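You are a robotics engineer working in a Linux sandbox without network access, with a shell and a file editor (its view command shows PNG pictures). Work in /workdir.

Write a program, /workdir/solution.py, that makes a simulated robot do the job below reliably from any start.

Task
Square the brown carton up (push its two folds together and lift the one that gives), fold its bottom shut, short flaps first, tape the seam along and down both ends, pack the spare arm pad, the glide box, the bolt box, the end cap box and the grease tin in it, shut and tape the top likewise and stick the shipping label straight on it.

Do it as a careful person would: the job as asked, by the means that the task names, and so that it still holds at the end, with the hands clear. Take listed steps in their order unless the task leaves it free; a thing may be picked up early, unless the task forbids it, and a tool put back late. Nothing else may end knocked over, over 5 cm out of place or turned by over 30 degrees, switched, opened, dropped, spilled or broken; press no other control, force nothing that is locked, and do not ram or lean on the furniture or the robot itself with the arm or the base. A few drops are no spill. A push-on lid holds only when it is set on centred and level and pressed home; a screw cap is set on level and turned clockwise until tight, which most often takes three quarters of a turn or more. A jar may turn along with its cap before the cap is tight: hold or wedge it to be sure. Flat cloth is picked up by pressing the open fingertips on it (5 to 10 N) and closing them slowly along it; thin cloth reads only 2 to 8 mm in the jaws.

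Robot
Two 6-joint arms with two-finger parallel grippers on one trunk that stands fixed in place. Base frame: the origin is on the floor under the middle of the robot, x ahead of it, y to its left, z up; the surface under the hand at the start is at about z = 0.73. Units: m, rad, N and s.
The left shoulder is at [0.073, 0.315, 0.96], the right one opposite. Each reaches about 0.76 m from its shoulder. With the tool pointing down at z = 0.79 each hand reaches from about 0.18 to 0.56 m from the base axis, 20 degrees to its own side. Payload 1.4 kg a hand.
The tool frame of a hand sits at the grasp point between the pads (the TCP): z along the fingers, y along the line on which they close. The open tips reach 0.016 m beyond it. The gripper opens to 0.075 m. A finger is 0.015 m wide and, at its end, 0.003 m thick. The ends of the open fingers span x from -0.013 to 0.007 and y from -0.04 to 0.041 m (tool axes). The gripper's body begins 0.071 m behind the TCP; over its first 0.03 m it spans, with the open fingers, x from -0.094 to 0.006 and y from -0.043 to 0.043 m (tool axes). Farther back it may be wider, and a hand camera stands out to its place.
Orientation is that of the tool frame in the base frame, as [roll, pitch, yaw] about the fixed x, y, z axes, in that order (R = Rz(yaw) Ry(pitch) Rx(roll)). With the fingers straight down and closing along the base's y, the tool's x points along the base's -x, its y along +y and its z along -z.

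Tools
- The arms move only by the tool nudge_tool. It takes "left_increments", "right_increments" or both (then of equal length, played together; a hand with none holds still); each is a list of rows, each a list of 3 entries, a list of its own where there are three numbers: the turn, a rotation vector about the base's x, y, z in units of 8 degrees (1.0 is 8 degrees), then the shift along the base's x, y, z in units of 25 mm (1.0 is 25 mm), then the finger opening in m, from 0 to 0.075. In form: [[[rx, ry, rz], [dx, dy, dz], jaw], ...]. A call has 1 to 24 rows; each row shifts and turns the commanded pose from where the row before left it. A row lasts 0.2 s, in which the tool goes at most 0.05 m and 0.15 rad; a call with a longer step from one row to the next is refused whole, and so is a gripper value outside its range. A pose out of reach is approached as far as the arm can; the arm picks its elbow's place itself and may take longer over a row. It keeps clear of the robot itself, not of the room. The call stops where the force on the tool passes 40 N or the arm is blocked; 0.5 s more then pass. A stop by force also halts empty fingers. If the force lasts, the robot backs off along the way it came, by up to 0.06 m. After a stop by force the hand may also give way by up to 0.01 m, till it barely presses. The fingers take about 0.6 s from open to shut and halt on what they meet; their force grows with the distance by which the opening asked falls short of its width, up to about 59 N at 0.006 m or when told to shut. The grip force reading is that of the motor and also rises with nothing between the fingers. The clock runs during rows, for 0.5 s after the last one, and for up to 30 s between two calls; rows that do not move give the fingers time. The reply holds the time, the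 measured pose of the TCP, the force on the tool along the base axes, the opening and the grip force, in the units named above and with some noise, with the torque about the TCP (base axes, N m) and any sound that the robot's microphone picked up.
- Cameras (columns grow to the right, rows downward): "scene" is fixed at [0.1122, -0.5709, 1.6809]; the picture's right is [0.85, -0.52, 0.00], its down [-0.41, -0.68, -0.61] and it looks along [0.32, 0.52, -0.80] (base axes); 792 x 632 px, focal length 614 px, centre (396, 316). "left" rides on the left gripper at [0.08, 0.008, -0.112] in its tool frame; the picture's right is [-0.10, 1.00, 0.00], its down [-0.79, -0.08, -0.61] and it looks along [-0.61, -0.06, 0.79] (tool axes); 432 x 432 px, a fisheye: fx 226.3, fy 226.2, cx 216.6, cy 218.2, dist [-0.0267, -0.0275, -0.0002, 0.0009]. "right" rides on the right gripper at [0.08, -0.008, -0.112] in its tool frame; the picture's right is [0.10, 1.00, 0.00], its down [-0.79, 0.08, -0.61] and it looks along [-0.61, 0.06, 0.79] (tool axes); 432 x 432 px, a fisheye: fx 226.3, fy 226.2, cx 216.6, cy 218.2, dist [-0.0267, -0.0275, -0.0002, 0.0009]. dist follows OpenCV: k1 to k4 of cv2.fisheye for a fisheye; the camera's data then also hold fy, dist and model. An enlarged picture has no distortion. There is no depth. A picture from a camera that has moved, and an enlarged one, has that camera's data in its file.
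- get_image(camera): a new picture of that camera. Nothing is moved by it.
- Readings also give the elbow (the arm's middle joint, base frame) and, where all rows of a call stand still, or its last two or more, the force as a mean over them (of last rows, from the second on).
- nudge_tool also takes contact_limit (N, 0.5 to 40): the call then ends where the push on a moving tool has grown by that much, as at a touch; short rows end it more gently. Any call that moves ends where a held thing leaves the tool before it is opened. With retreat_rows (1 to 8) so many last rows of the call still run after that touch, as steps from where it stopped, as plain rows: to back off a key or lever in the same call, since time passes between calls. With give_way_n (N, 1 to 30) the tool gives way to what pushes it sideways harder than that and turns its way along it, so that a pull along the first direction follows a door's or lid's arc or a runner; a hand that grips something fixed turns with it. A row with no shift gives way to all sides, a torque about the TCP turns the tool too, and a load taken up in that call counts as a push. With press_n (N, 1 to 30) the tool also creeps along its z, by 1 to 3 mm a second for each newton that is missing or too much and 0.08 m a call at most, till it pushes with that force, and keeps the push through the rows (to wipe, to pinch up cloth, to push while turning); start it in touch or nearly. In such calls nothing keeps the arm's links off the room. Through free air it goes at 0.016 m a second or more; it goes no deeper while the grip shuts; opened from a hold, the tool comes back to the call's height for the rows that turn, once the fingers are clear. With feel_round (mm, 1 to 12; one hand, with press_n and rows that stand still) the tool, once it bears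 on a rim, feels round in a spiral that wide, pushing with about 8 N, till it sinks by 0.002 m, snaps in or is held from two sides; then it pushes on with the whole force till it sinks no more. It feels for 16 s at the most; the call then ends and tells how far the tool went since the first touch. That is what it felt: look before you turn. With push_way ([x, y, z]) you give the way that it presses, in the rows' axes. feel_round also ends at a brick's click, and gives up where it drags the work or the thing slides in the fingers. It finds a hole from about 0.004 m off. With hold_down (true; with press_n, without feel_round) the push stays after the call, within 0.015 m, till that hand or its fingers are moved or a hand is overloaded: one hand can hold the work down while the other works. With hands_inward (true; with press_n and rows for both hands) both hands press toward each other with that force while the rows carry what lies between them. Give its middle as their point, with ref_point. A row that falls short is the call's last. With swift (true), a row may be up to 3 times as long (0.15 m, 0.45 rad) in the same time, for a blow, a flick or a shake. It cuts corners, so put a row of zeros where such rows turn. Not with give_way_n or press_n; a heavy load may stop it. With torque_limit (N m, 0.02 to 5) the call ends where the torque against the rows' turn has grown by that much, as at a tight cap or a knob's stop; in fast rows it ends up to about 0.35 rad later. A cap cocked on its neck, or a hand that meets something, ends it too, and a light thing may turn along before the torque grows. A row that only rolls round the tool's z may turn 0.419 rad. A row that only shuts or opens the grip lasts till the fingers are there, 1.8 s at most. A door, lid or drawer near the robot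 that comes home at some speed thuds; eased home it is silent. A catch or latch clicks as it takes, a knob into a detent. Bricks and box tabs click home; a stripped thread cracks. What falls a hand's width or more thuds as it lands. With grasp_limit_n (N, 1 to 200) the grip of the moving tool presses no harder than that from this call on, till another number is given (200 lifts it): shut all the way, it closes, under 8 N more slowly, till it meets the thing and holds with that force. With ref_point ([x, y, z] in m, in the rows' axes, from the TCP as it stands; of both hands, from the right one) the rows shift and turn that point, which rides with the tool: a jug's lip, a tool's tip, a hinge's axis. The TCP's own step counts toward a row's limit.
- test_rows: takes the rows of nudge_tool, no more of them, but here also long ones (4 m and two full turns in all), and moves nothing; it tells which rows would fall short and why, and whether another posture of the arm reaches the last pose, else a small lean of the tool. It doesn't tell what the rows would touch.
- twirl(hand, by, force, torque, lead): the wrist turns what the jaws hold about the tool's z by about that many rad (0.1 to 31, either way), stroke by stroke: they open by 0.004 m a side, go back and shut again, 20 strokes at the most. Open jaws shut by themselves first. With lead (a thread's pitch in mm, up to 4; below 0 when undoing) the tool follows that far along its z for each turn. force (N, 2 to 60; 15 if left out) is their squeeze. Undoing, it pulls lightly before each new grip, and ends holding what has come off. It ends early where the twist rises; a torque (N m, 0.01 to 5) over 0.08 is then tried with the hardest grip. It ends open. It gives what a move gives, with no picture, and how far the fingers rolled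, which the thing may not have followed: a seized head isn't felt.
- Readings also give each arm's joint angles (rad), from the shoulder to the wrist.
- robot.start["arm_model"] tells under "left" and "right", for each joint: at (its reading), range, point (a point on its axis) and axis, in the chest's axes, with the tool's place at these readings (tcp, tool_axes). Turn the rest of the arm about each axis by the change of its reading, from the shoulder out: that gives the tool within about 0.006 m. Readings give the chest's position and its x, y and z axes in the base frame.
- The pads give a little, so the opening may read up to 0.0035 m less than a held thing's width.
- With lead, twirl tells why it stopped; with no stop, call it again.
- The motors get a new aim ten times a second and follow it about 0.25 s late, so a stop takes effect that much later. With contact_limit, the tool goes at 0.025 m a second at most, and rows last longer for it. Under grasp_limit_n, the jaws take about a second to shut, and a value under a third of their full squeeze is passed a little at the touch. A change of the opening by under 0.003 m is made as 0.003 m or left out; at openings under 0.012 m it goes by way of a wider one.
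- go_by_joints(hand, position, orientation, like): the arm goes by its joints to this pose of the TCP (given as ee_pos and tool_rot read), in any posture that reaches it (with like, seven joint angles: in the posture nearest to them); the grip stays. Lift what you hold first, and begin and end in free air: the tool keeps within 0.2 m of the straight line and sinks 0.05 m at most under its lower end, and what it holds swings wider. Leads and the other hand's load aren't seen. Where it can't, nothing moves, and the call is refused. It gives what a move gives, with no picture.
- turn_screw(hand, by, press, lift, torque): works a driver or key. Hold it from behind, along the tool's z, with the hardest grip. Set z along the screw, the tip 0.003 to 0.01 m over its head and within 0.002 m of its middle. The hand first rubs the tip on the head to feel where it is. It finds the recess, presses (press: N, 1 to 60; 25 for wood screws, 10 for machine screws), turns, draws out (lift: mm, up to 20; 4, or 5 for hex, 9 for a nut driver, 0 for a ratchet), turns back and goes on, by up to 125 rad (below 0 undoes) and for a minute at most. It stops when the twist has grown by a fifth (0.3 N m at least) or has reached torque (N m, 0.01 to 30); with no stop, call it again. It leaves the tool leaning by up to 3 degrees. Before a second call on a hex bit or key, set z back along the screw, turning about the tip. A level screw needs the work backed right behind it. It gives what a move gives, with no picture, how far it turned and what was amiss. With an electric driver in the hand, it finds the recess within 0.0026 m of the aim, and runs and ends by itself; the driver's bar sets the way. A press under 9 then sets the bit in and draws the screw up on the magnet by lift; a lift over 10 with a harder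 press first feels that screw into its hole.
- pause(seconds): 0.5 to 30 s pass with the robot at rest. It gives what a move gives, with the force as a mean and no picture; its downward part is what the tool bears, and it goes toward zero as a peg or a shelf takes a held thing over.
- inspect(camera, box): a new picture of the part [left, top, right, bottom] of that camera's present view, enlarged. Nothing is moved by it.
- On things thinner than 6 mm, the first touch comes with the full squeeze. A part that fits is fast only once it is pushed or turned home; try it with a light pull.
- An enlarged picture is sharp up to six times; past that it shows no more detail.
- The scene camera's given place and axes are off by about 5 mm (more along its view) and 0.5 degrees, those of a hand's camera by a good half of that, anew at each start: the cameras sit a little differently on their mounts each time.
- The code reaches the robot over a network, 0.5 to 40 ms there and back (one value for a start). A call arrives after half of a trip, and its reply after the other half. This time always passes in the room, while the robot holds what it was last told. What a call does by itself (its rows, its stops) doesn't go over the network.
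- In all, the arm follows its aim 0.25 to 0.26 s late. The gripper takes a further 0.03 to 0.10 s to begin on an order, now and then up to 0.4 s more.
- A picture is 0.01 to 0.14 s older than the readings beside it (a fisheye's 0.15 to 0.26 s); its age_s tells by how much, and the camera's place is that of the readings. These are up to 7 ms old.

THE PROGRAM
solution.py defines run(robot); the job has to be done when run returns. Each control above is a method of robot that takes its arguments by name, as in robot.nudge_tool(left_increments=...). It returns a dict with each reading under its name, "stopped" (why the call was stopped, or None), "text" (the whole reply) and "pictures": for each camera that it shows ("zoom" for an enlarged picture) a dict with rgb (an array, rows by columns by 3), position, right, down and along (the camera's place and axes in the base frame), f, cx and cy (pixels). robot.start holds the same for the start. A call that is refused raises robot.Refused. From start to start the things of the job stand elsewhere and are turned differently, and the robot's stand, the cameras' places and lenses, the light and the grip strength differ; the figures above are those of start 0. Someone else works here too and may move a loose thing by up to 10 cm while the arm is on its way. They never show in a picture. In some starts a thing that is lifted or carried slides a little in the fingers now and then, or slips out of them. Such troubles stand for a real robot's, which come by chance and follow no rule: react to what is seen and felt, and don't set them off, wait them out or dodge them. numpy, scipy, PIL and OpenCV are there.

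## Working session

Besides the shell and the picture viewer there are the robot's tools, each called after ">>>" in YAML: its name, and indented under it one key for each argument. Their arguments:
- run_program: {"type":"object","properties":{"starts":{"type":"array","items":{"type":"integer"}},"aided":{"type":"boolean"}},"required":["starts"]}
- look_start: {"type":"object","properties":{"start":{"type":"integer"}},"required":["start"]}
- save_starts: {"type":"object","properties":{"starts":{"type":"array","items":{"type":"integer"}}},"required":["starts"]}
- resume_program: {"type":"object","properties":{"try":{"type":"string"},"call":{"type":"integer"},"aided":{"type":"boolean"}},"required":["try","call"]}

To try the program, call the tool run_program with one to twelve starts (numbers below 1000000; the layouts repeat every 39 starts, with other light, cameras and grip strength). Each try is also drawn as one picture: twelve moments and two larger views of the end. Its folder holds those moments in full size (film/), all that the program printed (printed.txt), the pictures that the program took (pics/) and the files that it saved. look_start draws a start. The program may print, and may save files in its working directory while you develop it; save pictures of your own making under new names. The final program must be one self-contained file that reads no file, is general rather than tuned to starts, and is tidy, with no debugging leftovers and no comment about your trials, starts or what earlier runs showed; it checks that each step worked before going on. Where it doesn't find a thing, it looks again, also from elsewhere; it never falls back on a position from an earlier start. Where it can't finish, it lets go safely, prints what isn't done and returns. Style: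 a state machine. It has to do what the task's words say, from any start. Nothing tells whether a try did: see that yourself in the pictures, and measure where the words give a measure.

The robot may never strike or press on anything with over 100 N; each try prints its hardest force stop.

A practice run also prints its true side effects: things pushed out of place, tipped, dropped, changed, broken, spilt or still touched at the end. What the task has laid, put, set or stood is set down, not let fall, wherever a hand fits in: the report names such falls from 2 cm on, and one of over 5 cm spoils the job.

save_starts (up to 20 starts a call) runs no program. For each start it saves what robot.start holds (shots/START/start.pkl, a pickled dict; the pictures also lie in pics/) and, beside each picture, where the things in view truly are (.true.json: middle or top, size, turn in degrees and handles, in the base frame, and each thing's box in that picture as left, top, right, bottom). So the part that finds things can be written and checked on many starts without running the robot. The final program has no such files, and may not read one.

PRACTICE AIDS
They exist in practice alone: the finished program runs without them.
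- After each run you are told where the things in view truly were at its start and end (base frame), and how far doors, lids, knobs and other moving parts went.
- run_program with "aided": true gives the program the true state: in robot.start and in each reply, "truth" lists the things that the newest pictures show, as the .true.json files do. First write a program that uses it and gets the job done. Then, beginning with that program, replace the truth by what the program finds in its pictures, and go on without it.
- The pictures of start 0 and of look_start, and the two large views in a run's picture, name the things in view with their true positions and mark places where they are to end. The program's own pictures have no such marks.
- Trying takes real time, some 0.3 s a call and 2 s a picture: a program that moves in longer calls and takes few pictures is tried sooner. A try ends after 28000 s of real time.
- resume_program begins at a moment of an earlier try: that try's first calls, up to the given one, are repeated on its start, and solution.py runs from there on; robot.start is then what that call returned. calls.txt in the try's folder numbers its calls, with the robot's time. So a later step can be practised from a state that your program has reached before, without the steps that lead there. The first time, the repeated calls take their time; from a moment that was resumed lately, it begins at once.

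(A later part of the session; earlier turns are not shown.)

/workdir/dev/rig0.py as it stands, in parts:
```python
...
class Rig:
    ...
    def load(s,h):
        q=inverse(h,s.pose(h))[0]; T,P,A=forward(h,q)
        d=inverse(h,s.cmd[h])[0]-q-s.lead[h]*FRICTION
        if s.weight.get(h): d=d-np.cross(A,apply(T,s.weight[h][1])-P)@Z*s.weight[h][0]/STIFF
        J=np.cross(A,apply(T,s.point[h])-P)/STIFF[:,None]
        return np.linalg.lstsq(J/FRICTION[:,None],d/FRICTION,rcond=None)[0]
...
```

View /workdir/view/m.png

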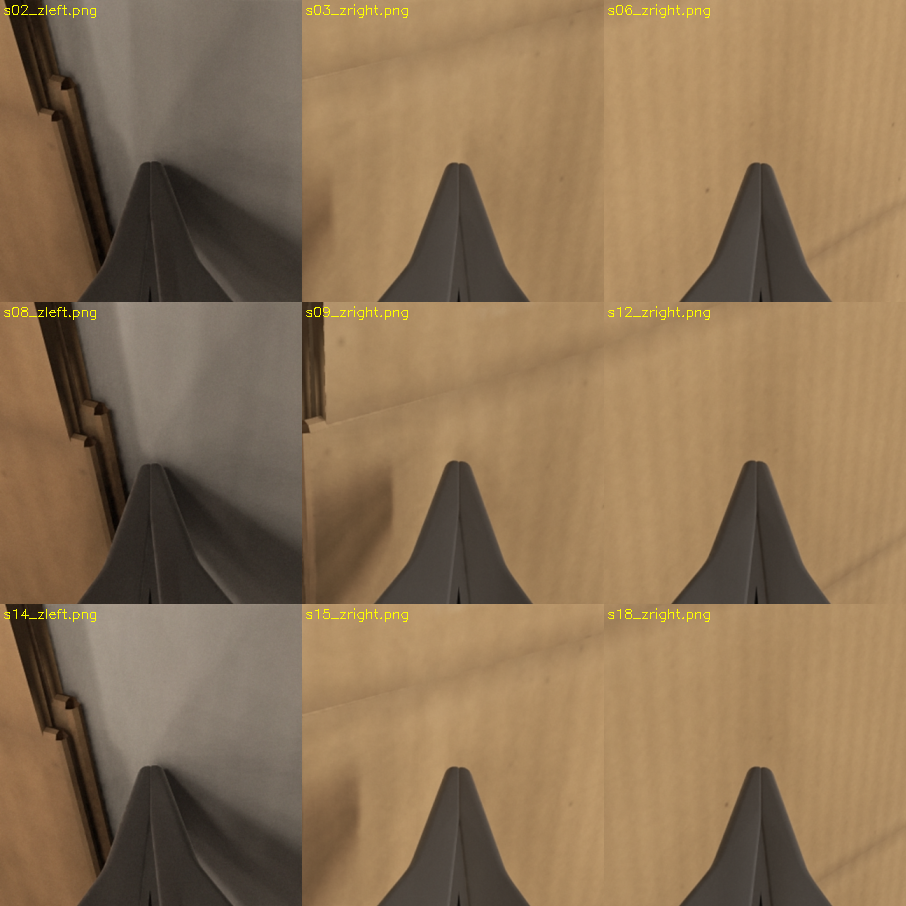

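```bash
cd /workdir; ls; ls dev; wc -l dev/*.py
```

```text
dev
pics
runs
shots
solution.py
start0
view
carton.py
e1.py
e2.py
e3.py
e4.py
e5.py
e6.py
e7.py
e8.py
fit1.py
fit2.py
gun.py
job0.py
kin.py
mk.py
montage.py
ov.py
rig0.py
scan1.py
scan2.py
scan3.py
scan4.py
scan5.py
scan6.py
truth.py
v
   28 dev/carton.py
   18 dev/e1.py
   20 dev/e2.py
   25 dev/e3.py
   22 dev/e4.py
   20 dev/e5.py
   17 dev/e6.py
    7 dev/e7.py
   36 dev/e8.py
   18 dev/fit1.py
   43 dev/fit2.py
    5 dev/gun.py
   62 dev/job0.py
  105 dev/kin.py
   13 dev/mk.py
   15 dev/montage.py
   30 dev/ov.py
  142 dev/rig0.py
   20 dev/scan1.py
   20 dev/scan2.py
   16 dev/scan3.py
   14 dev/scan4.py
   16 dev/scan5.py
   16 dev/scan6.py
   22 dev/truth.py
  750 total
```

```bash
cd /workdir; cat dev/kin.py dev/carton.py dev/truth.py dev/gun.py
```

```text
import numpy as np
import cv2
from scipy.spatial.transform import Rotation

HANDS = ('left', 'right')
X, Y, Z = np.eye(3)
DEG = np.pi / 180
SHOULDER = {'left': np.array([0.06, 0.3, 0.96]), 'right': np.array([0.06, -0.3, 0.96])}
SHOULDER_OUT, UPPER_ARM, FOREARM, FOREARM_BEND = 0.02, 0.264, 0.2522, 0.2402
WRIST_LINK, HAND_LENGTH, FINGER_OFFSET = 0.074, 0.1662, 0.044
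JOINT_LOW = np.array([-2.5, -1.536, 0.035, -1.536, -1.536, -2.059])
JOINT_HIGH = np.array([2.5, 2.059, 3.054, 1.536, 1.536, 2.059])


def vec(*a):
    return np.array(a, float)


def unit(v):
    return np.asarray(v, float) / np.linalg.norm(v)


def rot(v):
    return cv2.Rodrigues(np.asarray(v, float))[0]


def rotvec(R):
    return Rotation.from_matrix(R).as_rotvec()


def frame(R, p):
    T = np.eye(4)
    T[:3, :3], T[:3, 3] = R, p
    return T


def shift(*v):
    return frame(np.eye(3), vec(*v).ravel())


def turn(v, about=(0, 0, 0)):
    R = rot(v)
    return frame(R, np.asarray(about) - R @ about)


def inv(T):
    return frame(T[:3, :3].T, -T[:3, :3].T @ T[:3, 3])


def apply(T, P):
    return np.asarray(P, float) @ T[:3, :3].T + T[:3, 3]


def tool(p, z, x):
    """Tool frame at p with the fingers along z and the camera side toward x."""
    z = unit(z)
    x = unit(x - np.dot(x, z) * z)
    return frame(np.column_stack([x, np.cross(z, x), z]), p)


def blend(A, B, s):
    return frame(rot(s * rotvec(B[:3, :3] @ A[:3, :3].T)) @ A[:3, :3], A[:3, 3] + s * (B[:3, 3] - A[:3, 3]))


def forward(hand, q):
    """Tool frame, and a point and an axis for each joint."""
    e, n = vec(np.cos(q[0]), np.sin(q[0]), 0), vec(-np.sin(q[0]), np.cos(q[0]), 0)
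    way = lambda a: np.sin(a) * e + np.cos(a) * Z
    shoulder = SHOULDER[hand] + SHOULDER_OUT * e
    elbow = shoulder + UPPER_ARM * way(q[1])
    wrist = elbow + FOREARM * way(q[1] + q[2] - FOREARM_BEND)
    d, m = way(q[1] + q[2] + q[3]), way(q[1] + q[2] + q[3] + np.pi / 2)
    knuckle = wrist + WRIST_LINK * d
    z = np.cos(q[4]) * d + np.sin(q[4]) * n
    y = np.cos(q[4]) * n - np.sin(q[4]) * d
    x, y = np.cos(q[5]) * m + np.sin(q[5]) * y, np.cos(q[5]) * y - np.sin(q[5]) * m
    T = frame(np.column_stack([x, y, z]), knuckle + HAND_LENGTH * z + FINGER_OFFSET * x)
    return T, np.array([SHOULDER[hand], shoulder, elbow, wrist, knuckle, knuckle]), np.array([Z, n, n, n, -m, z])


def inverse(hand, T):
    """Joint angles for a tool frame, and their margin to the nearest limit (below 0: out of reach)."""
    x, z = T[:3, 0], T[:3, 2]
    k = T[:3, 3] - HAND_LENGTH * z - FINGER_OFFSET * x - SHOULDER[hand]
    pan = np.arctan2(k[1], k[0])
    e, n = vec(np.cos(pan), np.sin(pan), 0), vec(-np.sin(pan), np.cos(pan), 0)
    side = np.arcsin(np.clip(z @ n, -1, 1))
    pitch = (np.arctan2(z @ e, z[2]) + 1.0) % (2 * np.pi) - 1.0
    d, m = np.sin(pitch) * e + np.cos(pitch) * Z, np.cos(pitch) * e - np.sin(pitch) * Z
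    roll = np.arctan2(x @ (np.cos(side) * n - np.sin(side) * d), x @ m)
    r, h = k @ e - SHOULDER_OUT - WRIST_LINK * np.sin(pitch), k[2] - WRIST_LINK * np.cos(pitch)
    c = (r * r + h * h - UPPER_ARM ** 2 - FOREARM ** 2) / (2 * UPPER_ARM * FOREARM)
    bend = np.arccos(np.clip(c, -1, 1))
    lift = np.arctan2(r, h) - np.arctan2(FOREARM * np.sin(bend), UPPER_ARM + FOREARM * np.cos(bend))
    q = vec(pan, lift, bend + FOREARM_BEND, pitch - lift - bend - FOREARM_BEND, side, roll)
    return q, min((q - JOINT_LOW).min(), (JOINT_HIGH - q).min(), 2.5 * (0.985 - c))


def jacobian(hand, q):
    T, points, axes = forward(hand, q)
    return np.vstack([np.cross(axes, T[:3, 3] - points).T, axes.T])


def read_pose(reply, hand):
    return frame(Rotation.from_euler('xyz', reply[hand + '_tool_rot']).as_matrix(), reply[hand + '_ee_pos'])


TABLE = 0.73
LENGTH, WIDTH, CARD, FLAP = 0.24, 0.17, 0.004, 0.086
CREASE = {'front': 0.051, 'back': 0.051, 'left': 0.047, 'right': 0.047}
WALLS = ('front', 'left', 'back', 'right')
SIDE = {'left': 1, 'right': -1}


def wall_frames(opening):
    """Each wall's frame in the carton's: x along the tube, y along the wall, z inward, at its middle.

    The carton's frame sits mid-tube, x toward the top, y toward the left wall, z toward the back wall."""
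    rise = WIDTH * vec(0, -np.cos(opening), np.sin(opening))
    corners = np.array([-LENGTH * Y - rise, LENGTH * Y - rise, LENGTH * Y + rise, -LENGTH * Y + rise]) / 2
    frames = {}
    for name, a, b in zip(WALLS, corners, np.roll(corners, -1, 0)):
        along = unit(b - a)
        inward = np.cross(X, along)
        frames[name] = frame(np.column_stack([X, along, inward]), (a + b) / 2 - inward * CARD / 2)
    return frames


def flap_frame(wall, name, end, angle):
    """Frame on a flap's crease (end: -1 bottom, 1 top): x toward its free edge, z toward its inner face."""
    out = end * np.cos(angle) * X + np.sin(angle) * Z
    inward = np.cos(angle) * Z - end * np.sin(angle) * X
    return wall @ frame(np.column_stack([out, np.cross(inward, out), inward]), end * CREASE[name] * X)

def truth_carton(things, old=None):
    """(K, opening, flaps) from a truth list"""
    T={t['name'][13:]:t for t in things if t['name'].startswith('brown carton')}
    th=[T[w+' wall']['now'] for w in('left','right') if w+' wall' in T]+[180-T[w+' wall']['now'] for w in('back',) if w+' wall' in T]
    th=np.mean(th)*DEG if th else old[1]
    W=wall_frames(th); A=[];B=[]; fl=dict(old[2]) if old else {}
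    for w in WALLS:
        t=T.get(w+' wall') if w!='front' else T.get('')
        if t: A.append(W[w][:3,3]); B.append(t['centre'])
        for e,n in((-1,'bottom'),(1,'top')):
            t=T.get(f'{w} {n} flap')
            if t:
                F=flap_frame(W[w],w,e,t['now']*DEG); fl[w,e]=t['now']
                A+=[F[:3,3],apply(F,[FLAP/2,0,0]),F[:3,3]+0.1*np.cross(F[:3,0],F[:3,2])]; B+=[t['pivot'],t['centre'],vec(*t['pivot'])+0.1*vec(*t['axis'])]
    if len(A)<3: return old
    A,B=np.array(A),np.array(B,float); a,b=A.mean(0),B.mean(0)
    R=Rotation.align_vectors(B-b,A-a)[0].as_matrix(); K=frame(R,b-R@a)
    return K,th,fl,np.abs(apply(K,A)-B).max()
def show_carton(c):
    K,th,fl=c[:3]
    return 'K %s a%s b%s open %.0f '%(K[:3,3],K[:3,0].round(2),K[:3,1].round(2),th/DEG)+' '.join(n+':'+'/'.join('%.0f'%fl[w,e] if (w,e) in fl else '?' for w in WALLS) for e,n in((-1,'bot'),(1,'top')))
ROLLER=vec(0.1415,-0.0505,0)
def gun_pose(p,nose,alpha):
    """gun frame with the roller's centre at p, nose heading `nose` (angle), pitched down by alpha"""
    R=rot(Z*nose)@rot(Y*alpha*DEG)@rot(X*np.pi/2)
    return frame(R,vec(*p)-R@ROLLER)
```

```bash
cd /workdir; cat dev/rig0.py dev/job0.py dev/mk.py dev/v
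```

```text
import pickle, time
np.set_printoptions(precision=3,suppress=True,linewidth=170)
LOG=open('log.txt','w')
def log(*a):
    print(*a,file=LOG); LOG.flush()

def project(cam,P):
    P=np.atleast_2d(P)-cam['position']
    x,y,z=P@cam['right'],P@cam['down'],P@cam['along']
    if cam.get('model')=='fisheye':
        r=np.hypot(x,y)+1e-12; t=np.arctan2(r,z); k=cam['dist']
        d=t*(1+k[0]*t**2+k[1]*t**4+k[2]*t**6+k[3]*t**8)
        return np.column_stack([cam['cx']+cam['f']*d*x/r,cam['cy']+cam['fy']*d*y/r])
    return np.column_stack([cam['cx']+cam['f']*x/z,cam['cy']+cam['f']*y/z])

def tip(p,z,x): return tool(vec(*p)-0.016*unit(z),z,vec(*x))
WATCH=['brown carton','brown carton inside']
STIFF=vec(80,80,80,10,10,10)
FRICTION=vec(0.006,0.021,0.0165,0.017,0.02,0.014)
class Rig:
    def __init__(s,robot,state=None):
        s.robot=robot; s.last=robot.start; s.n=0; s.T={}; s.hist=[]; s.k=0; s.marks={}
        if state: s.__dict__.update(state)
        else:
            s.cmd={h:read_pose(s.last,h) for h in HANDS}
            s.jaw={h:0.075 for h in HANDS}; s.goal=dict(s.cmd); s.push={h:np.zeros(3) for h in HANDS}; s.pushed=dict(s.push); s.weight={}; s.point={h:vec(0,0,0.014) for h in HANDS}; s.lead={h:np.zeros(6) for h in HANDS}; s.bias={h:np.zeros(6) for h in HANDS}
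            pic=(robot.start.get('pictures') or {}).get('scene') or s.call('get_image',camera='scene')['pictures']['scene']
            s.scene={k:v for k,v in pic.items() if k!='rgb'}; s.size=pic['rgb'].shape[:2]
            s.take(robot.start)
    def mark(s,name,**kw):
        s.call('pause',seconds=0.5)
        st=dict(cmd={h:s.cmd[h].copy() for h in HANDS},jaw=dict(s.jaw),goal=s.goal,push=s.push,pushed=s.pushed,weight=s.weight,point=s.point,lead=s.lead,bias=s.bias,scene=s.scene,size=s.size,T=dict(s.T),n=s.n,box=getattr(s,'box',None),stage=name,**kw)
        s.marks[name]=pickle.loads(pickle.dumps(st)); pickle.dump(s.marks,open('marks.pkl','wb')); log('MARK',name,'call',s.n)
    def take(s,r):
        for t in r.get('truth') or []: s.T[t['name']]=dict(t,at=s.n)
    def call(s,name,**kw):
        s.n+=1
        r=getattr(s.robot,name)(**kw)
        if 'left_ee_pos' in r: s.last=r
        if name in('get_image','inspect'): s.take(r)
        odd={k:v for k,v in r.items() if not(k.startswith('left_') or k.startswith('right_') or k.startswith('chest') or 'stops so far' in k or 'joints allow' in k or 'times; it' in k or k in('text','clock','pictures','truth','taken')) and v is not None}
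        if odd: log('   !',s.n,name,str(odd)[:200])
        return r
    def pose(s,h): return read_pose(s.last,h)
    def force(s,h): return np.array(s.last.get(h+'_mean force',s.last[h+'_contact_force']))
    def say(s,tag,hands=HANDS):
        for h in hands:
            T=s.pose(h); C=s.goal[h]
            log(f'{s.n:3d} {tag:8s}{h[0]} p',T[:3,3],'dp',((T-C)[:3,3]*1000).round(0).astype(int),'dr',(rotvec(T[:3,:3]@C[:3,:3].T)/DEG).round(1),'F',s.force(h).round(0).astype(int),'L',s.load(h).round(1),'j %.4f %.0f'%(s.last[h+'_opening'],s.last[h+'_finger_force']))
    def rows(s,paths,jaws=None,rest=2,**kw):
        paths={h:list(p)+[p[-1]]*rest for h,p in paths.items()}
        n=max(len(p) for p in paths.values()); plan={h:[] for h in paths}; warned=0
        q={h:inverse(h,s.goal[h])[0] for h in paths}; prev={h:s.cmd[h] for h in paths}; lead={h:s.lead[h].copy() for h in paths}
        for k in range(n):
            nxt={}
            for h,p in paths.items():
                T=p[min(k,len(p)-1)]; qn,m=inverse(h,T)
                if m<0 and not warned: warned=1; log('   unreachable',h,k,qn)
                lead[h]=np.clip(lead[h]+(qn-q[h])/0.004,-1,1); q[h]=qn
                j=(jaws or {}).get(h,s.jaw[h]); j=j[min(k,len(j)-1)] if np.ndim(j) else j
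                nxt[h]=forward(h,np.clip(qn+lead[h]*FRICTION+s.bias[h]+s.offset(h,qn,(k+1)/max(1,min(n-rest,4))),JOINT_LOW+0.004,JOINT_HIGH-0.004))[0],j,T,lead[h].copy()
            m=max(1,*[int(np.ceil(max(np.linalg.norm((nxt[h][0]-prev[h])[:3,3])/0.049,np.linalg.norm(rotvec(nxt[h][0][:3,:3]@prev[h][:3,:3].T))/0.148))) for h in paths])
            for h in paths:
                plan[h]+=[(blend(prev[h],nxt[h][0],(i+1)/m),)+nxt[h][1:] for i in range(m)]; prev[h]=nxt[h][0]
        for h in paths: s.pushed[h]=s.push[h].copy()
        n=len(plan[h]); size=int(np.ceil(n/np.ceil(n/24)))
        for i in range(0,n,size):
            args={}
            for h,p in plan.items():
                rows=[]
                for T,j,goal,ld in p[i:i+size]:
                    rows.append([(rotvec(T[:3,:3]@s.cmd[h][:3,:3].T)/(8*DEG)).tolist(),((T-s.cmd[h])[:3,3]/0.025).tolist(),float(j)])
                    s.cmd[h],s.jaw[h],s.goal[h],s.lead[h]=T,j,goal,ld
                args[h+'_increments']=rows
            r=s.call('nudge_tool',**args,**kw)
            s.hist.append((dict(s.cmd),{k:v for k,v in r.items() if k not in('text','truth')})); pickle.dump(s.hist,open('hist.pkl','wb'))
            if r['stopped']:
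                for h in paths: s.cmd[h]=s.goal[h]=s.pose(h); s.lead[h]=np.zeros(6); s.bias[h]=np.zeros(6)
                break
        return r
    def offset(s,h,q,u=1):
        T,P,A=forward(h,q); F=s.pushed[h]+min(u,1)*(s.push[h]-s.pushed[h])
        tau=np.cross(A,apply(T,s.point[h])-P)@F
        if s.weight.get(h): tau=tau+np.cross(A,apply(T,s.weight[h][1])-P)@Z*s.weight[h][0]
        return tau/STIFF
    def load(s,h):
        q=inverse(h,s.pose(h))[0]; T,P,A=forward(h,q)
        d=inverse(h,s.cmd[h])[0]-q-s.lead[h]*FRICTION
        if s.weight.get(h): d=d-np.cross(A,apply(T,s.weight[h][1])-P)@Z*s.weight[h][0]/STIFF
        J=np.cross(A,apply(T,s.point[h])-P)/STIFF[:,None]
        return np.linalg.lstsq(J/FRICTION[:,None],d/FRICTION,rcond=None)[0]
    def settle(s,*hands,tol=0.004,n=2):
        for _ in range(n):
            todo={}
            for h in hands:
                e=inverse(h,s.goal[h])[0]-inverse(h,s.pose(h))[0]; off=np.abs(e)>tol
                if off.any():
                    same=off&(np.sign(e)*s.lead[h]>0.5)
                    s.bias[h]=s.bias[h]+np.where(off,np.where(same,1,0.7)*e,0)
                    s.lead[h]=np.where(off,np.sign(e),s.lead[h]); todo[h]=[s.goal[h]]
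            if not todo: return
            s.rows(todo)
    def move(s,step=0.03,ang=0.12,jaws=None,kw={},**goals):
        """goals: hand -> pose or list of way poses (same count)"""
        goals={h:(g if isinstance(g,list) else [g]) for h,g in goals.items()}
        paths={h:[] for h in goals}; prev={h:s.goal[h] for h in goals}
        for k in range(max(len(g) for g in goals.values())):
            nxt={h:g[min(k,len(g)-1)] for h,g in goals.items()}
            n=max(1,*[int(np.ceil(max(np.linalg.norm((nxt[h]-prev[h])[:3,3])/step,np.linalg.norm(rotvec(nxt[h][:3,:3]@prev[h][:3,:3].T))/ang)-1e-6)) for h in goals])
            for h in goals: paths[h]+=[blend(prev[h],nxt[h],(i+1)/n) for i in range(n)]
            prev=nxt
        return s.rows(paths,jaws,**kw)
    def swing(s,jaws=None,**goals):
        """joint-space move"""
        qs={h:[inverse(h,s.goal[h])[0]]+[inverse(h,t)[0] for t in (g if isinstance(g,list) else [g])] for h,g in goals.items()}
        W={h:[forward(h,a+(b-a)*u)[0] for a,b in zip(q,q[1:]) for u in np.linspace(0,1,201)[1:]] for h,q in qs.items()}
        paths={}
        for h,w in W.items():
            p=[]; prev=s.goal[h]
            for a,b in zip(w,w[1:]):
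                if np.linalg.norm((b-prev)[:3,3])>0.04 or np.linalg.norm(rotvec(b[:3,:3]@prev[:3,:3].T))>0.14: p.append(a); prev=a
            paths[h]=p+[w[-1]]
        return s.rows(paths,jaws)
    def grip(s,n=2,kw={},**jaws):
        return s.rows({h:[s.goal[h]]*n for h in jaws},jaws,**kw)
    def snap(s,name,at=None,r=0.25,cam='scene'):
        if cam!='scene' or at is None:
            rep=s.call('get_image',camera=cam); p=rep['pictures'][cam]
        else:
            c=project(s.scene,at)[0]; h=s.scene['f']*r/((at-s.scene['position'])@s.scene['along']); H,W=s.size
            w=min(h*W/H,W/2); h=min(h,H/2); x=np.clip(c[0],w,W-w); y=np.clip(c[1],h,H-h)
            rep=s.call('inspect',camera='scene',box=[int(x-w),int(y-h),int(x+w),int(y+h)]); p=rep['pictures']['zoom']
        s.k+=1; f=f's{s.k:02d}_{name}'
        cv2.imwrite(f+'.png',p['rgb'][:,:,::-1])
        pickle.dump(dict(cam={k:v for k,v in p.items() if k!='rgb'},truth=rep.get('truth'),last={k:v for k,v in s.last.items() if k not in('pictures','truth')},cmd=dict(s.cmd)),open(f+'.pkl','wb'))
        if rep.get('truth'):
            s.box=truth_carton(rep['truth'],getattr(s,'box',None))
            log('    ',f,show_carton(s.box) if s.box else '')
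        return p
    def carton(s,name='look',r=0.27):
        b=getattr(s,'box',None) or truth_carton(s.T.values())
        s.snap(name,b[0][:3,3],r); return s.box[:3]
STOP='stand'
def level(K):
    a=K[:3,0]; return frame(rot(Z*np.arctan2(a[1],a[0])),[*K[:2,3],TABLE])
def floor_frame(K,th):
    return level(K@wall_frames(th)['front']@np.diag([1.,1,1,1]))
def poke(C,y,z,side,tilt,fw=15,x=0):
    return C@tip([x,y,z],[np.tan(fw*DEG),-side*np.tan(tilt*DEG),-1],[-1,0,0])
def s_open(g):
    K,th,_=g.carton(); C=floor_frame(K,th); Q=lambda *a,**k:poke(C,*a,**k); b=C[:3,1]
    g.swing(left=Q(0.135,0.12,1,30),right=Q(-0.31,0.14,-1,20),jaws=dict(left=0,right=0))
    g.move(left=Q(0.135,0,1,30),right=Q(-0.305,0.002,-1,20))
    g.push['left']=-4*Z-3*b; g.push['right']=b*6
    g.move(left=Q(0.132,0,1,30),right=Q(-0.295,0.002,-1,20),step=0.004); g.say('pushed')
    def gap(): return np.linalg.norm(apply(g.pose('left'),0.014*Z)-apply(g.pose('right'),0.014*Z))
    def arc(th): 
        r=0.172-0.03*min(th/60,1)
        return Q(-0.12-r*np.cos(th*DEG),0.002+r*np.sin(th*DEG),-1,20+25*min(th/60,1))
    th0=0; log('gap',gap())
    for th,f in ((9,7),(18,10),(18,13),(18,16),(30,6),(45,2),(60,0),(90,0)):
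        g.push['right']=b*f; g.push['left']=-4*Z-max(f-3,0)*b
        g.rows(dict(left=[g.goal['left']],right=[arc(u) for u in np.arange(th0+3,th+1,3)] or [arc(th)]*2)); th0=th
        g.say('arc'); log('gap',gap()); K,t,_=g.carton()
        if th==30 and t<10*DEG: return
    return 'crease'
def s_crease(g):
    K,th,_=g.carton(); C=floor_frame(K,th); Q=lambda *a,**k:poke(C,*a,**k)
    def top(a,dz=0): return Q(-0.04-WIDTH*np.cos(a),0.004+0.004*np.sin(a)+WIDTH*np.sin(a)+dz,1,25)
    def sweep(a,b): g.rows(dict(left=[top(u) for u in np.linspace(a,b,int(abs(a-b)/DEG/4)+2)]))
    g.push['left']=0*Z
    g.move(left=[Q(0.16,0.04,1,30),Q(0.16,0.21,1,30),top(th,0.03)])
    g.push['left']=-3*Z; g.move(left=top(th),step=0.008)
    g.move(right=[shift(*(-0.04*C[:3,1]+0.02*Z))@g.goal['right'],Q(-0.25,0.22,-1,30)])
    sweep(th,110*DEG); g.push['left']=-1*Z; sweep(110*DEG,137*DEG); g.say('over',['left']); g.carton('over')
    g.push['left']=0*Z
    g.move(left=Q(0.04,0.23,1,25),step=0.012); g.carton('free')
    return 'stand'
def s_stand(g):
    K,th,_=g.carton(); C=level(K); W=wall_frames(th)
    def pinch(h,phi,depth=0.022):
        z=vec(np.cos(phi*DEG),0,-np.sin(phi*DEG))
        return C@tip([-0.133+depth,SIDE[h]*0.122,K[2,3]-TABLE],z,-Z-0.3*X)
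    phi={h:next(p for p in range(20,60,5) if inverse(h,pinch(h,p,-0.03))[1]>0.05) for h in HANDS}; log(phi)
    g.swing(jaws=dict(left=0.05,right=0.05),**{h:[shift(0,0,0.1)@pinch(h,55,-0.08),pinch(h,phi[h],-0.03)] for h in HANDS}); g.settle(*HANDS); g.say('before'); g.carton('before')
    g.move(step=0.012,**{h:pinch(h,phi[h]) for h in HANDS}); g.carton('in')
    g.grip(n=5,left=0,right=0,kw=dict(grasp_limit_n=20)); g.say('pinch'); g.carton('pinch')
    P0=apply(C,[-0.111,0,K[2,3]-TABLE]); G={h:inv(frame(C[:3,:3],P0))@g.goal[h] for h in HANDS}
    def hold(rho,x,y,dz=0):
        rho*=DEG; z=TABLE+0.248*np.sin(rho)+0.089*np.cos(rho)+dz
        return {h:frame(rot(Y*rho),[x,y,z])@G[h] for h in HANDS}
    way=[hold(r,P0[0]+(0.33-P0[0])*r/68,P0[1]*(1-r/68),0.015) for r in np.linspace(8,68,11)]
    g.move(**{h:[w[h] for w in way] for h in HANDS}); g.say('up'); g.carton('up')
    g.mark('up')
    g.grip(n=5,left=0,right=0,kw=dict(grasp_limit_n=2)); g.say('loose'); g.carton('loose')
    g.move(step=0.006,**{h:shift(0.03,0,-0.03)@g.goal[h] for h in HANDS}); g.say('down'); g.carton('down')
    g.grip(n=3,left=0.05,right=0.05); g.carton('let')
    return None
def run(robot):
    g=Rig(robot,STATE); st=getattr(g,'stage','open')
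    while st:
        st=globals()['s_'+st](g)
        if st==STOP: g.mark(st); break
        if st: g.mark(st)
"""mk.py exp.py [run mark]: build solution.py for an experiment"""
import sys,pickle,base64,os
d=os.path.dirname(os.path.abspath(__file__))
src=open(d+'/kin.py').read()+'\n'+open(d+'/carton.py').read()+open(d+'/truth.py').read()+open(d+'/gun.py').read()+open(d+'/rig0.py').read()+'\nSTATE=None\n'
if len(sys.argv)>2:
    import glob
    run=glob.glob(d+'/../runs/%s*'%sys.argv[2])[0]
    st=pickle.load(open(run+'/marks.pkl','rb'))[sys.argv[3]]
    src+='import base64\nSTATE=pickle.loads(base64.b64decode(%r))\n'%base64.b64encode(pickle.dumps(st))
    print('resume',os.path.basename(run),'call',st['n'])
src+=open(sys.argv[1]).read()
compile(src,'solution.py','exec')
open(d+'/../solution.py','w').write(src)
#!/bin/bash
# v cols scale [glob] : montage of last run's snaps + log
R=$(ls -d /workdir/runs/* | tail -1); [ -n "$RUN" ] && R=$(ls -d /workdir/runs/$RUN*| head -1)
cd $R; echo $R; [ -z "$Q" ] && cat log.txt | cut -c1-260
python3 /workdir/dev/montage.py /workdir/view/m.png ${1:-3} ${2:-0.5} $(eval ls ${3:-s*.png})
```

View /workdir/start0/pics/000_scene.png

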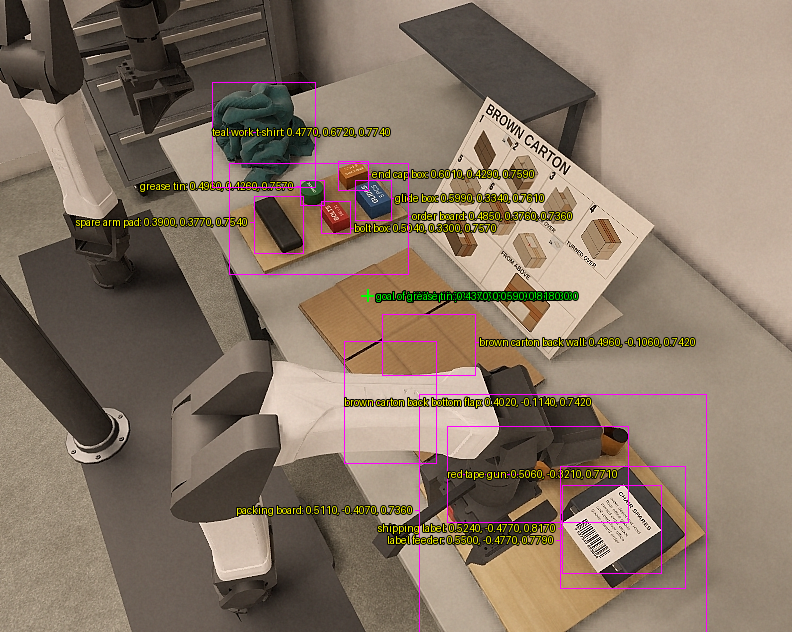

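```bash
cd /workdir; python3 - <<'E'
import json
for t in json.load(open('shots/5/pics/000_scene.true.json'))['things']:
    print({k:v for k,v in t.items() if k!='box'})
E
ls runs; ls runs/008*; cat runs/008*/log.txt; cat dev/e1.py
```

```text
{'name': 'brown carton', 'centre': [0.44, 0.025, 0.732], 'size': [0.24, 0.101, 0.004], 'yaw': -90.0, 'tilt': 0, 'foot_top_z': [0.73, 0.733]}
{'name': 'spare arm pad', 'centre': [0.52, 0.318, 0.754], 'size': [0.16, 0.05, 0.024], 'yaw': 90.0, 'tilt': 0, 'foot_top_z': [0.742, 0.766]}
{'name': 'brown carton inside', 'top': [0.395, 0.025, 0.818], 'size': [0.228, 0.158], 'yaw': -90.0}
{'name': 'glide box', 'centre': [0.73, 0.278, 0.761], 'size': [0.075, 0.05, 0.038], 'yaw': 90.0, 'tilt': 0, 'foot_top_z': [0.742, 0.78]}
{'name': 'bolt box', 'centre': [0.635, 0.273, 0.757], 'size': [0.06, 0.04, 0.03], 'yaw': 90.0, 'tilt': 0, 'foot_top_z': [0.742, 0.772]}
{'name': 'end cap box', 'centre': [0.73, 0.373, 0.759], 'size': [0.055, 0.04, 0.034], 'yaw': 180.0, 'tilt': 0, 'foot_top_z': [0.742, 0.776]}
{'name': 'grease tin', 'centre': [0.625, 0.368, 0.757], 'size': [0.052, 0.052, 0.03], 'yaw': 90.0, 'tilt': 0, 'foot_top_z': [0.742, 0.772]}
{'name': 'shipping label', 'centre': [0.535, -0.515, 0.817], 'size': [0.076, 0.114, 0.0], 'yaw': -90.0, 'tilt': 0, 'foot_top_z': [0.816, 0.818]}
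{'name': 'brown carton back bottom flap', 'centre': [0.346, -0.145, 0.742], 'handles': [[0.311, -0.184, 0.742]], 'moves': 'turns', 'axis': [0.0, -1.0, 0.0], 'pivot': [0.389, -0.145, 0.742], 'now': 0.0, 'shut_open': [90.0, 0.0]}
{'name': 'brown carton front bottom flap', 'centre': [0.346, 0.025, 0.732], 'handles': [[0.311, 0.064, 0.732]], 'moves': 'turns', 'axis': [0.0, 1.0, 0.0], 'pivot': [0.389, 0.025, 0.732], 'now': 0.0, 'shut_open': [90.0, 0.0]}
{'name': 'brown carton back wall', 'centre': [0.44, -0.145, 0.742], 'moves': 'turns', 'axis': [-1.0, 0.0, 0.0], 'pivot': [0.44, -0.265, 0.74], 'now': 178.0, 'shut_open': [90.0, 0.0]}
{'name': 'brown carton left bottom flap', 'centre': [0.35, 0.06, 0.739], 'handles': [[0.315, 0.033, 0.74]], 'moves': 'turns', 'axis': [0.0, -1.0, 0.03], 'pivot': [0.393, 0.06, 0.739], 'now': 0.0, 'shut_open': [90.0, 0.0]}
{'name': 'brown carton left wall', 'centre': [0.44, 0.06, 0.739], 'moves': 'turns', 'axis': [-1.0, 0.0, 0.0], 'pivot': [0.44, -0.025, 0.74], 'now': 2.0, 'shut_open': [90.0, 0.0]}
{'name': 'brown carton back top flap', 'centre': [0.534, -0.145, 0.742], 'handles': [[0.569, -0.145, 0.742]], 'moves': 'turns', 'axis': [0.0, 1.0, 0.0], 'pivot': [0.491, -0.145, 0.742], 'now': 0.0, 'shut_open': [90.0, 0.0]}
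{'name': 'brown carton front top flap', 'centre': [0.534, 0.025, 0.732], 'handles': [[0.569, 0.025, 0.732]], 'moves': 'turns', 'axis': [0.0, -1.0, 0.0], 'pivot': [0.491, 0.025, 0.732], 'now': 0.0, 'shut_open': [90.0, 0.0]}
{'name': 'brown carton left top flap', 'centre': [0.53, 0.06, 0.739], 'handles': [[0.565, 0.06, 0.739]], 'moves': 'turns', 'axis': [0.0, 1.0, -0.03], 'pivot': [0.487, 0.06, 0.739], 'now': 0.0, 'shut_open': [90.0, 0.0]}
002_start1
003_start1
004_start5
005_start5
006_start5
007_start4
008_start4
009_start1
010_start1
011_start1
012_start4
013_start4
014_start4
015_start4
016_start5
017_start5
018_start5
019_start5
020_start5
021_start5
calls.txt
film
film.png
hist.pkl
log.txt
marks.pkl
pics
printed.txt
s01_pushed.pkl
s01_pushed.png
s02_arc9.pkl
s02_arc9.png
s03_arc30.pkl
s03_arc30.png
s04_arc60.pkl
s04_arc60.png
s05_arc90.pkl
s05_arc90.png
s06_free.pkl
s06_free.png
s07_free.pkl
s07_free.png
solution.py
  2 down    l p [0.471 0.16  0.743] dp [-14   1   0] dr [ 0.8  3.  -0.2] F [-1  1  9] L [ 1.7 -0.1 -4.5] j 0.0000 42
  2 down    r p [ 0.355 -0.269  0.745] dp [-7  1 -1] dr [0.5 0.8 0.2] F [ 1 -2  3] L [ 0.5  0.4 -1.5] j 0.0000 43
  3 pushed  l p [0.471 0.16  0.743] dp [-14   1   0] dr [ 0.6  3.  -0.1] F [-1  2 10] L [ 1.7 -0.2 -4.8] j 0.0000 42
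  3 pushed  r p [ 0.369 -0.248  0.748] dp [0 0 1] dr [ 0.2 -0.3  0.5] F [-7 -8  5] L [ 2.4  7.5 -2.1] j 0.0000 42
    snap s01_pushed bw=178 fbf=0 lbf=0 ltf=0 lw=2 rbf=-0 rtf=-0 rw=2 ide [0.411, 0.046, 0.819] -106 
MARK a call 5
  6 arc9    l p [0.471 0.16  0.743] dp [-14   1   0] dr [ 0.6  3.  -0.1] F [-2  2 10] L [ 1.6 -0.2 -4.8] j 0.0000 42
  6 arc9    r p [ 0.37  -0.247  0.767] dp [ 1 -4 -4] dr [-1.7 -0.3  0. ] F [-3 -6 -4] L [0.3 6.1 5.1] j 0.0000 42
    snap s02_arc9 bw=178 fbf=0 lbf=0 ltf=0 lw=2 rbf=-0 rtf=-0 rw=2 ide [0.413, 0.05, 0.824] -105 
  8 arc30   l p [0.471 0.16  0.743] dp [-14   1  -1] dr [ 0.5  3.1 -0.1] F [-2  2 10] L [ 1.6 -0.3 -5. ] j 0.0000 42
  8 arc30   r p [ 0.374 -0.244  0.809] dp [ -2 -22 -12] dr [-6.3  0.5 -1.7] F [-2 -8 -4] L [0.4 6.8 3.4] j 0.0000 42
    snap s03_arc30 bw=176 fbf=0 lbf=0 ltf=0 lw=4 rbf=-0 rtf=-0 rw=4 ide [0.416, 0.058, 0.834] -105 
 10 arc60   l p [0.471 0.16  0.743] dp [-14   1  -1] dr [ 0.4  3.1 -0. ] F [-2  2 10] L [ 1.6 -0.4 -5.3] j 0.0000 42
 10 arc60   r p [ 0.409 -0.173  0.885] dp [16 -7 19] dr [ 1.1 -4.2 -1.1] F [-6 -8  8] L [ 2.2  7.  -8.3] j 0.0000 42
    snap s04_arc60 bw=118 fbf=-0 lbf=-0 ltf=-0 lw=62 rbf=-0 rtf=-0 rw=62 ide [0.417, 0.042, 0.819] -103 
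 12 arc90   l p [0.471 0.16  0.743] dp [-14   1  -1] dr [ 0.3  3.2 -0. ] F [-2  2 10] L [ 1.6 -0.5 -5.6] j 0.0000 42
 12 arc90   r p [ 0.425 -0.093  0.904] dp [13  4 19] dr [ 2.4 -3.6 -0.1] F [-6 -3  5] L [-0.2  1.1 -4.1] j 0.0000 42
    snap s05_arc90 bw=89 fbf=-0 lbf=-0 ltf=-0 lw=91 rbf=-0 rtf=-0 rw=91 ide [0.417, 0.041, 0.82] -103 
MARK b call 14
    snap s06_free bbf=-0 btf=-0 bw=152 fbf=-0 lbf=-0 ltf=-0 lw=28 rw=28 ide [0.417, 0.042, 0.819] -103 
    snap s07_free bbf=-0 btf=-0 bw=152 fbf=-0 lbf=-0 ltf=-0 lw=28 rw=28 ide [0.417, 0.042, 0.819] -103 
def run(robot):
    g=Rig(robot,STATE); C=g.C
    mid=apply(C,[0,-0.06,0.08])
    def Q(y,z,side,tilt,fw=15,x=0):
        return C@tip([x,y,z],[np.tan(fw*DEG),-side*np.tan(tilt*DEG),-1],[-1,0,0])
    def arc(th,dy=0,r=0.15): 
        return Q(dy-0.12-r*np.cos(th*DEG),0.002+r*np.sin(th*DEG),-1,45)
    def sweep(a,b,dy=0): g.rows(dict(right=[arc(u,dy) for u in np.linspace(a,b,int(abs(a-b)/5)+1)]))
    g.call('pause',seconds=25); g.snap('held',mid,0.25)
    sweep(90,15); g.snap('free',mid,0.25)
    sweep(15,90); g.snap('up',mid,0.25)
    g.push['left']=0*Z
    g.move(left=Q(0.128,0.004,1,30),right=arc(90))
    g.move(left=Q(0.048,0.004,1,55),right=arc(90,-0.08),step=0.01); g.say('shift'); g.snap('shift',mid,0.25)
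    g.push['left']=-5*Z;  g.move(left=Q(0.048,0.0,1,55))
    for th in (105,120,135):
        sweep(90,th,-0.08); g.say('over'); g.snap('over',mid,0.25)
        sweep(th,30,-0.08); g.snap('free',mid,0.25); sweep(30,90,-0.08)
```

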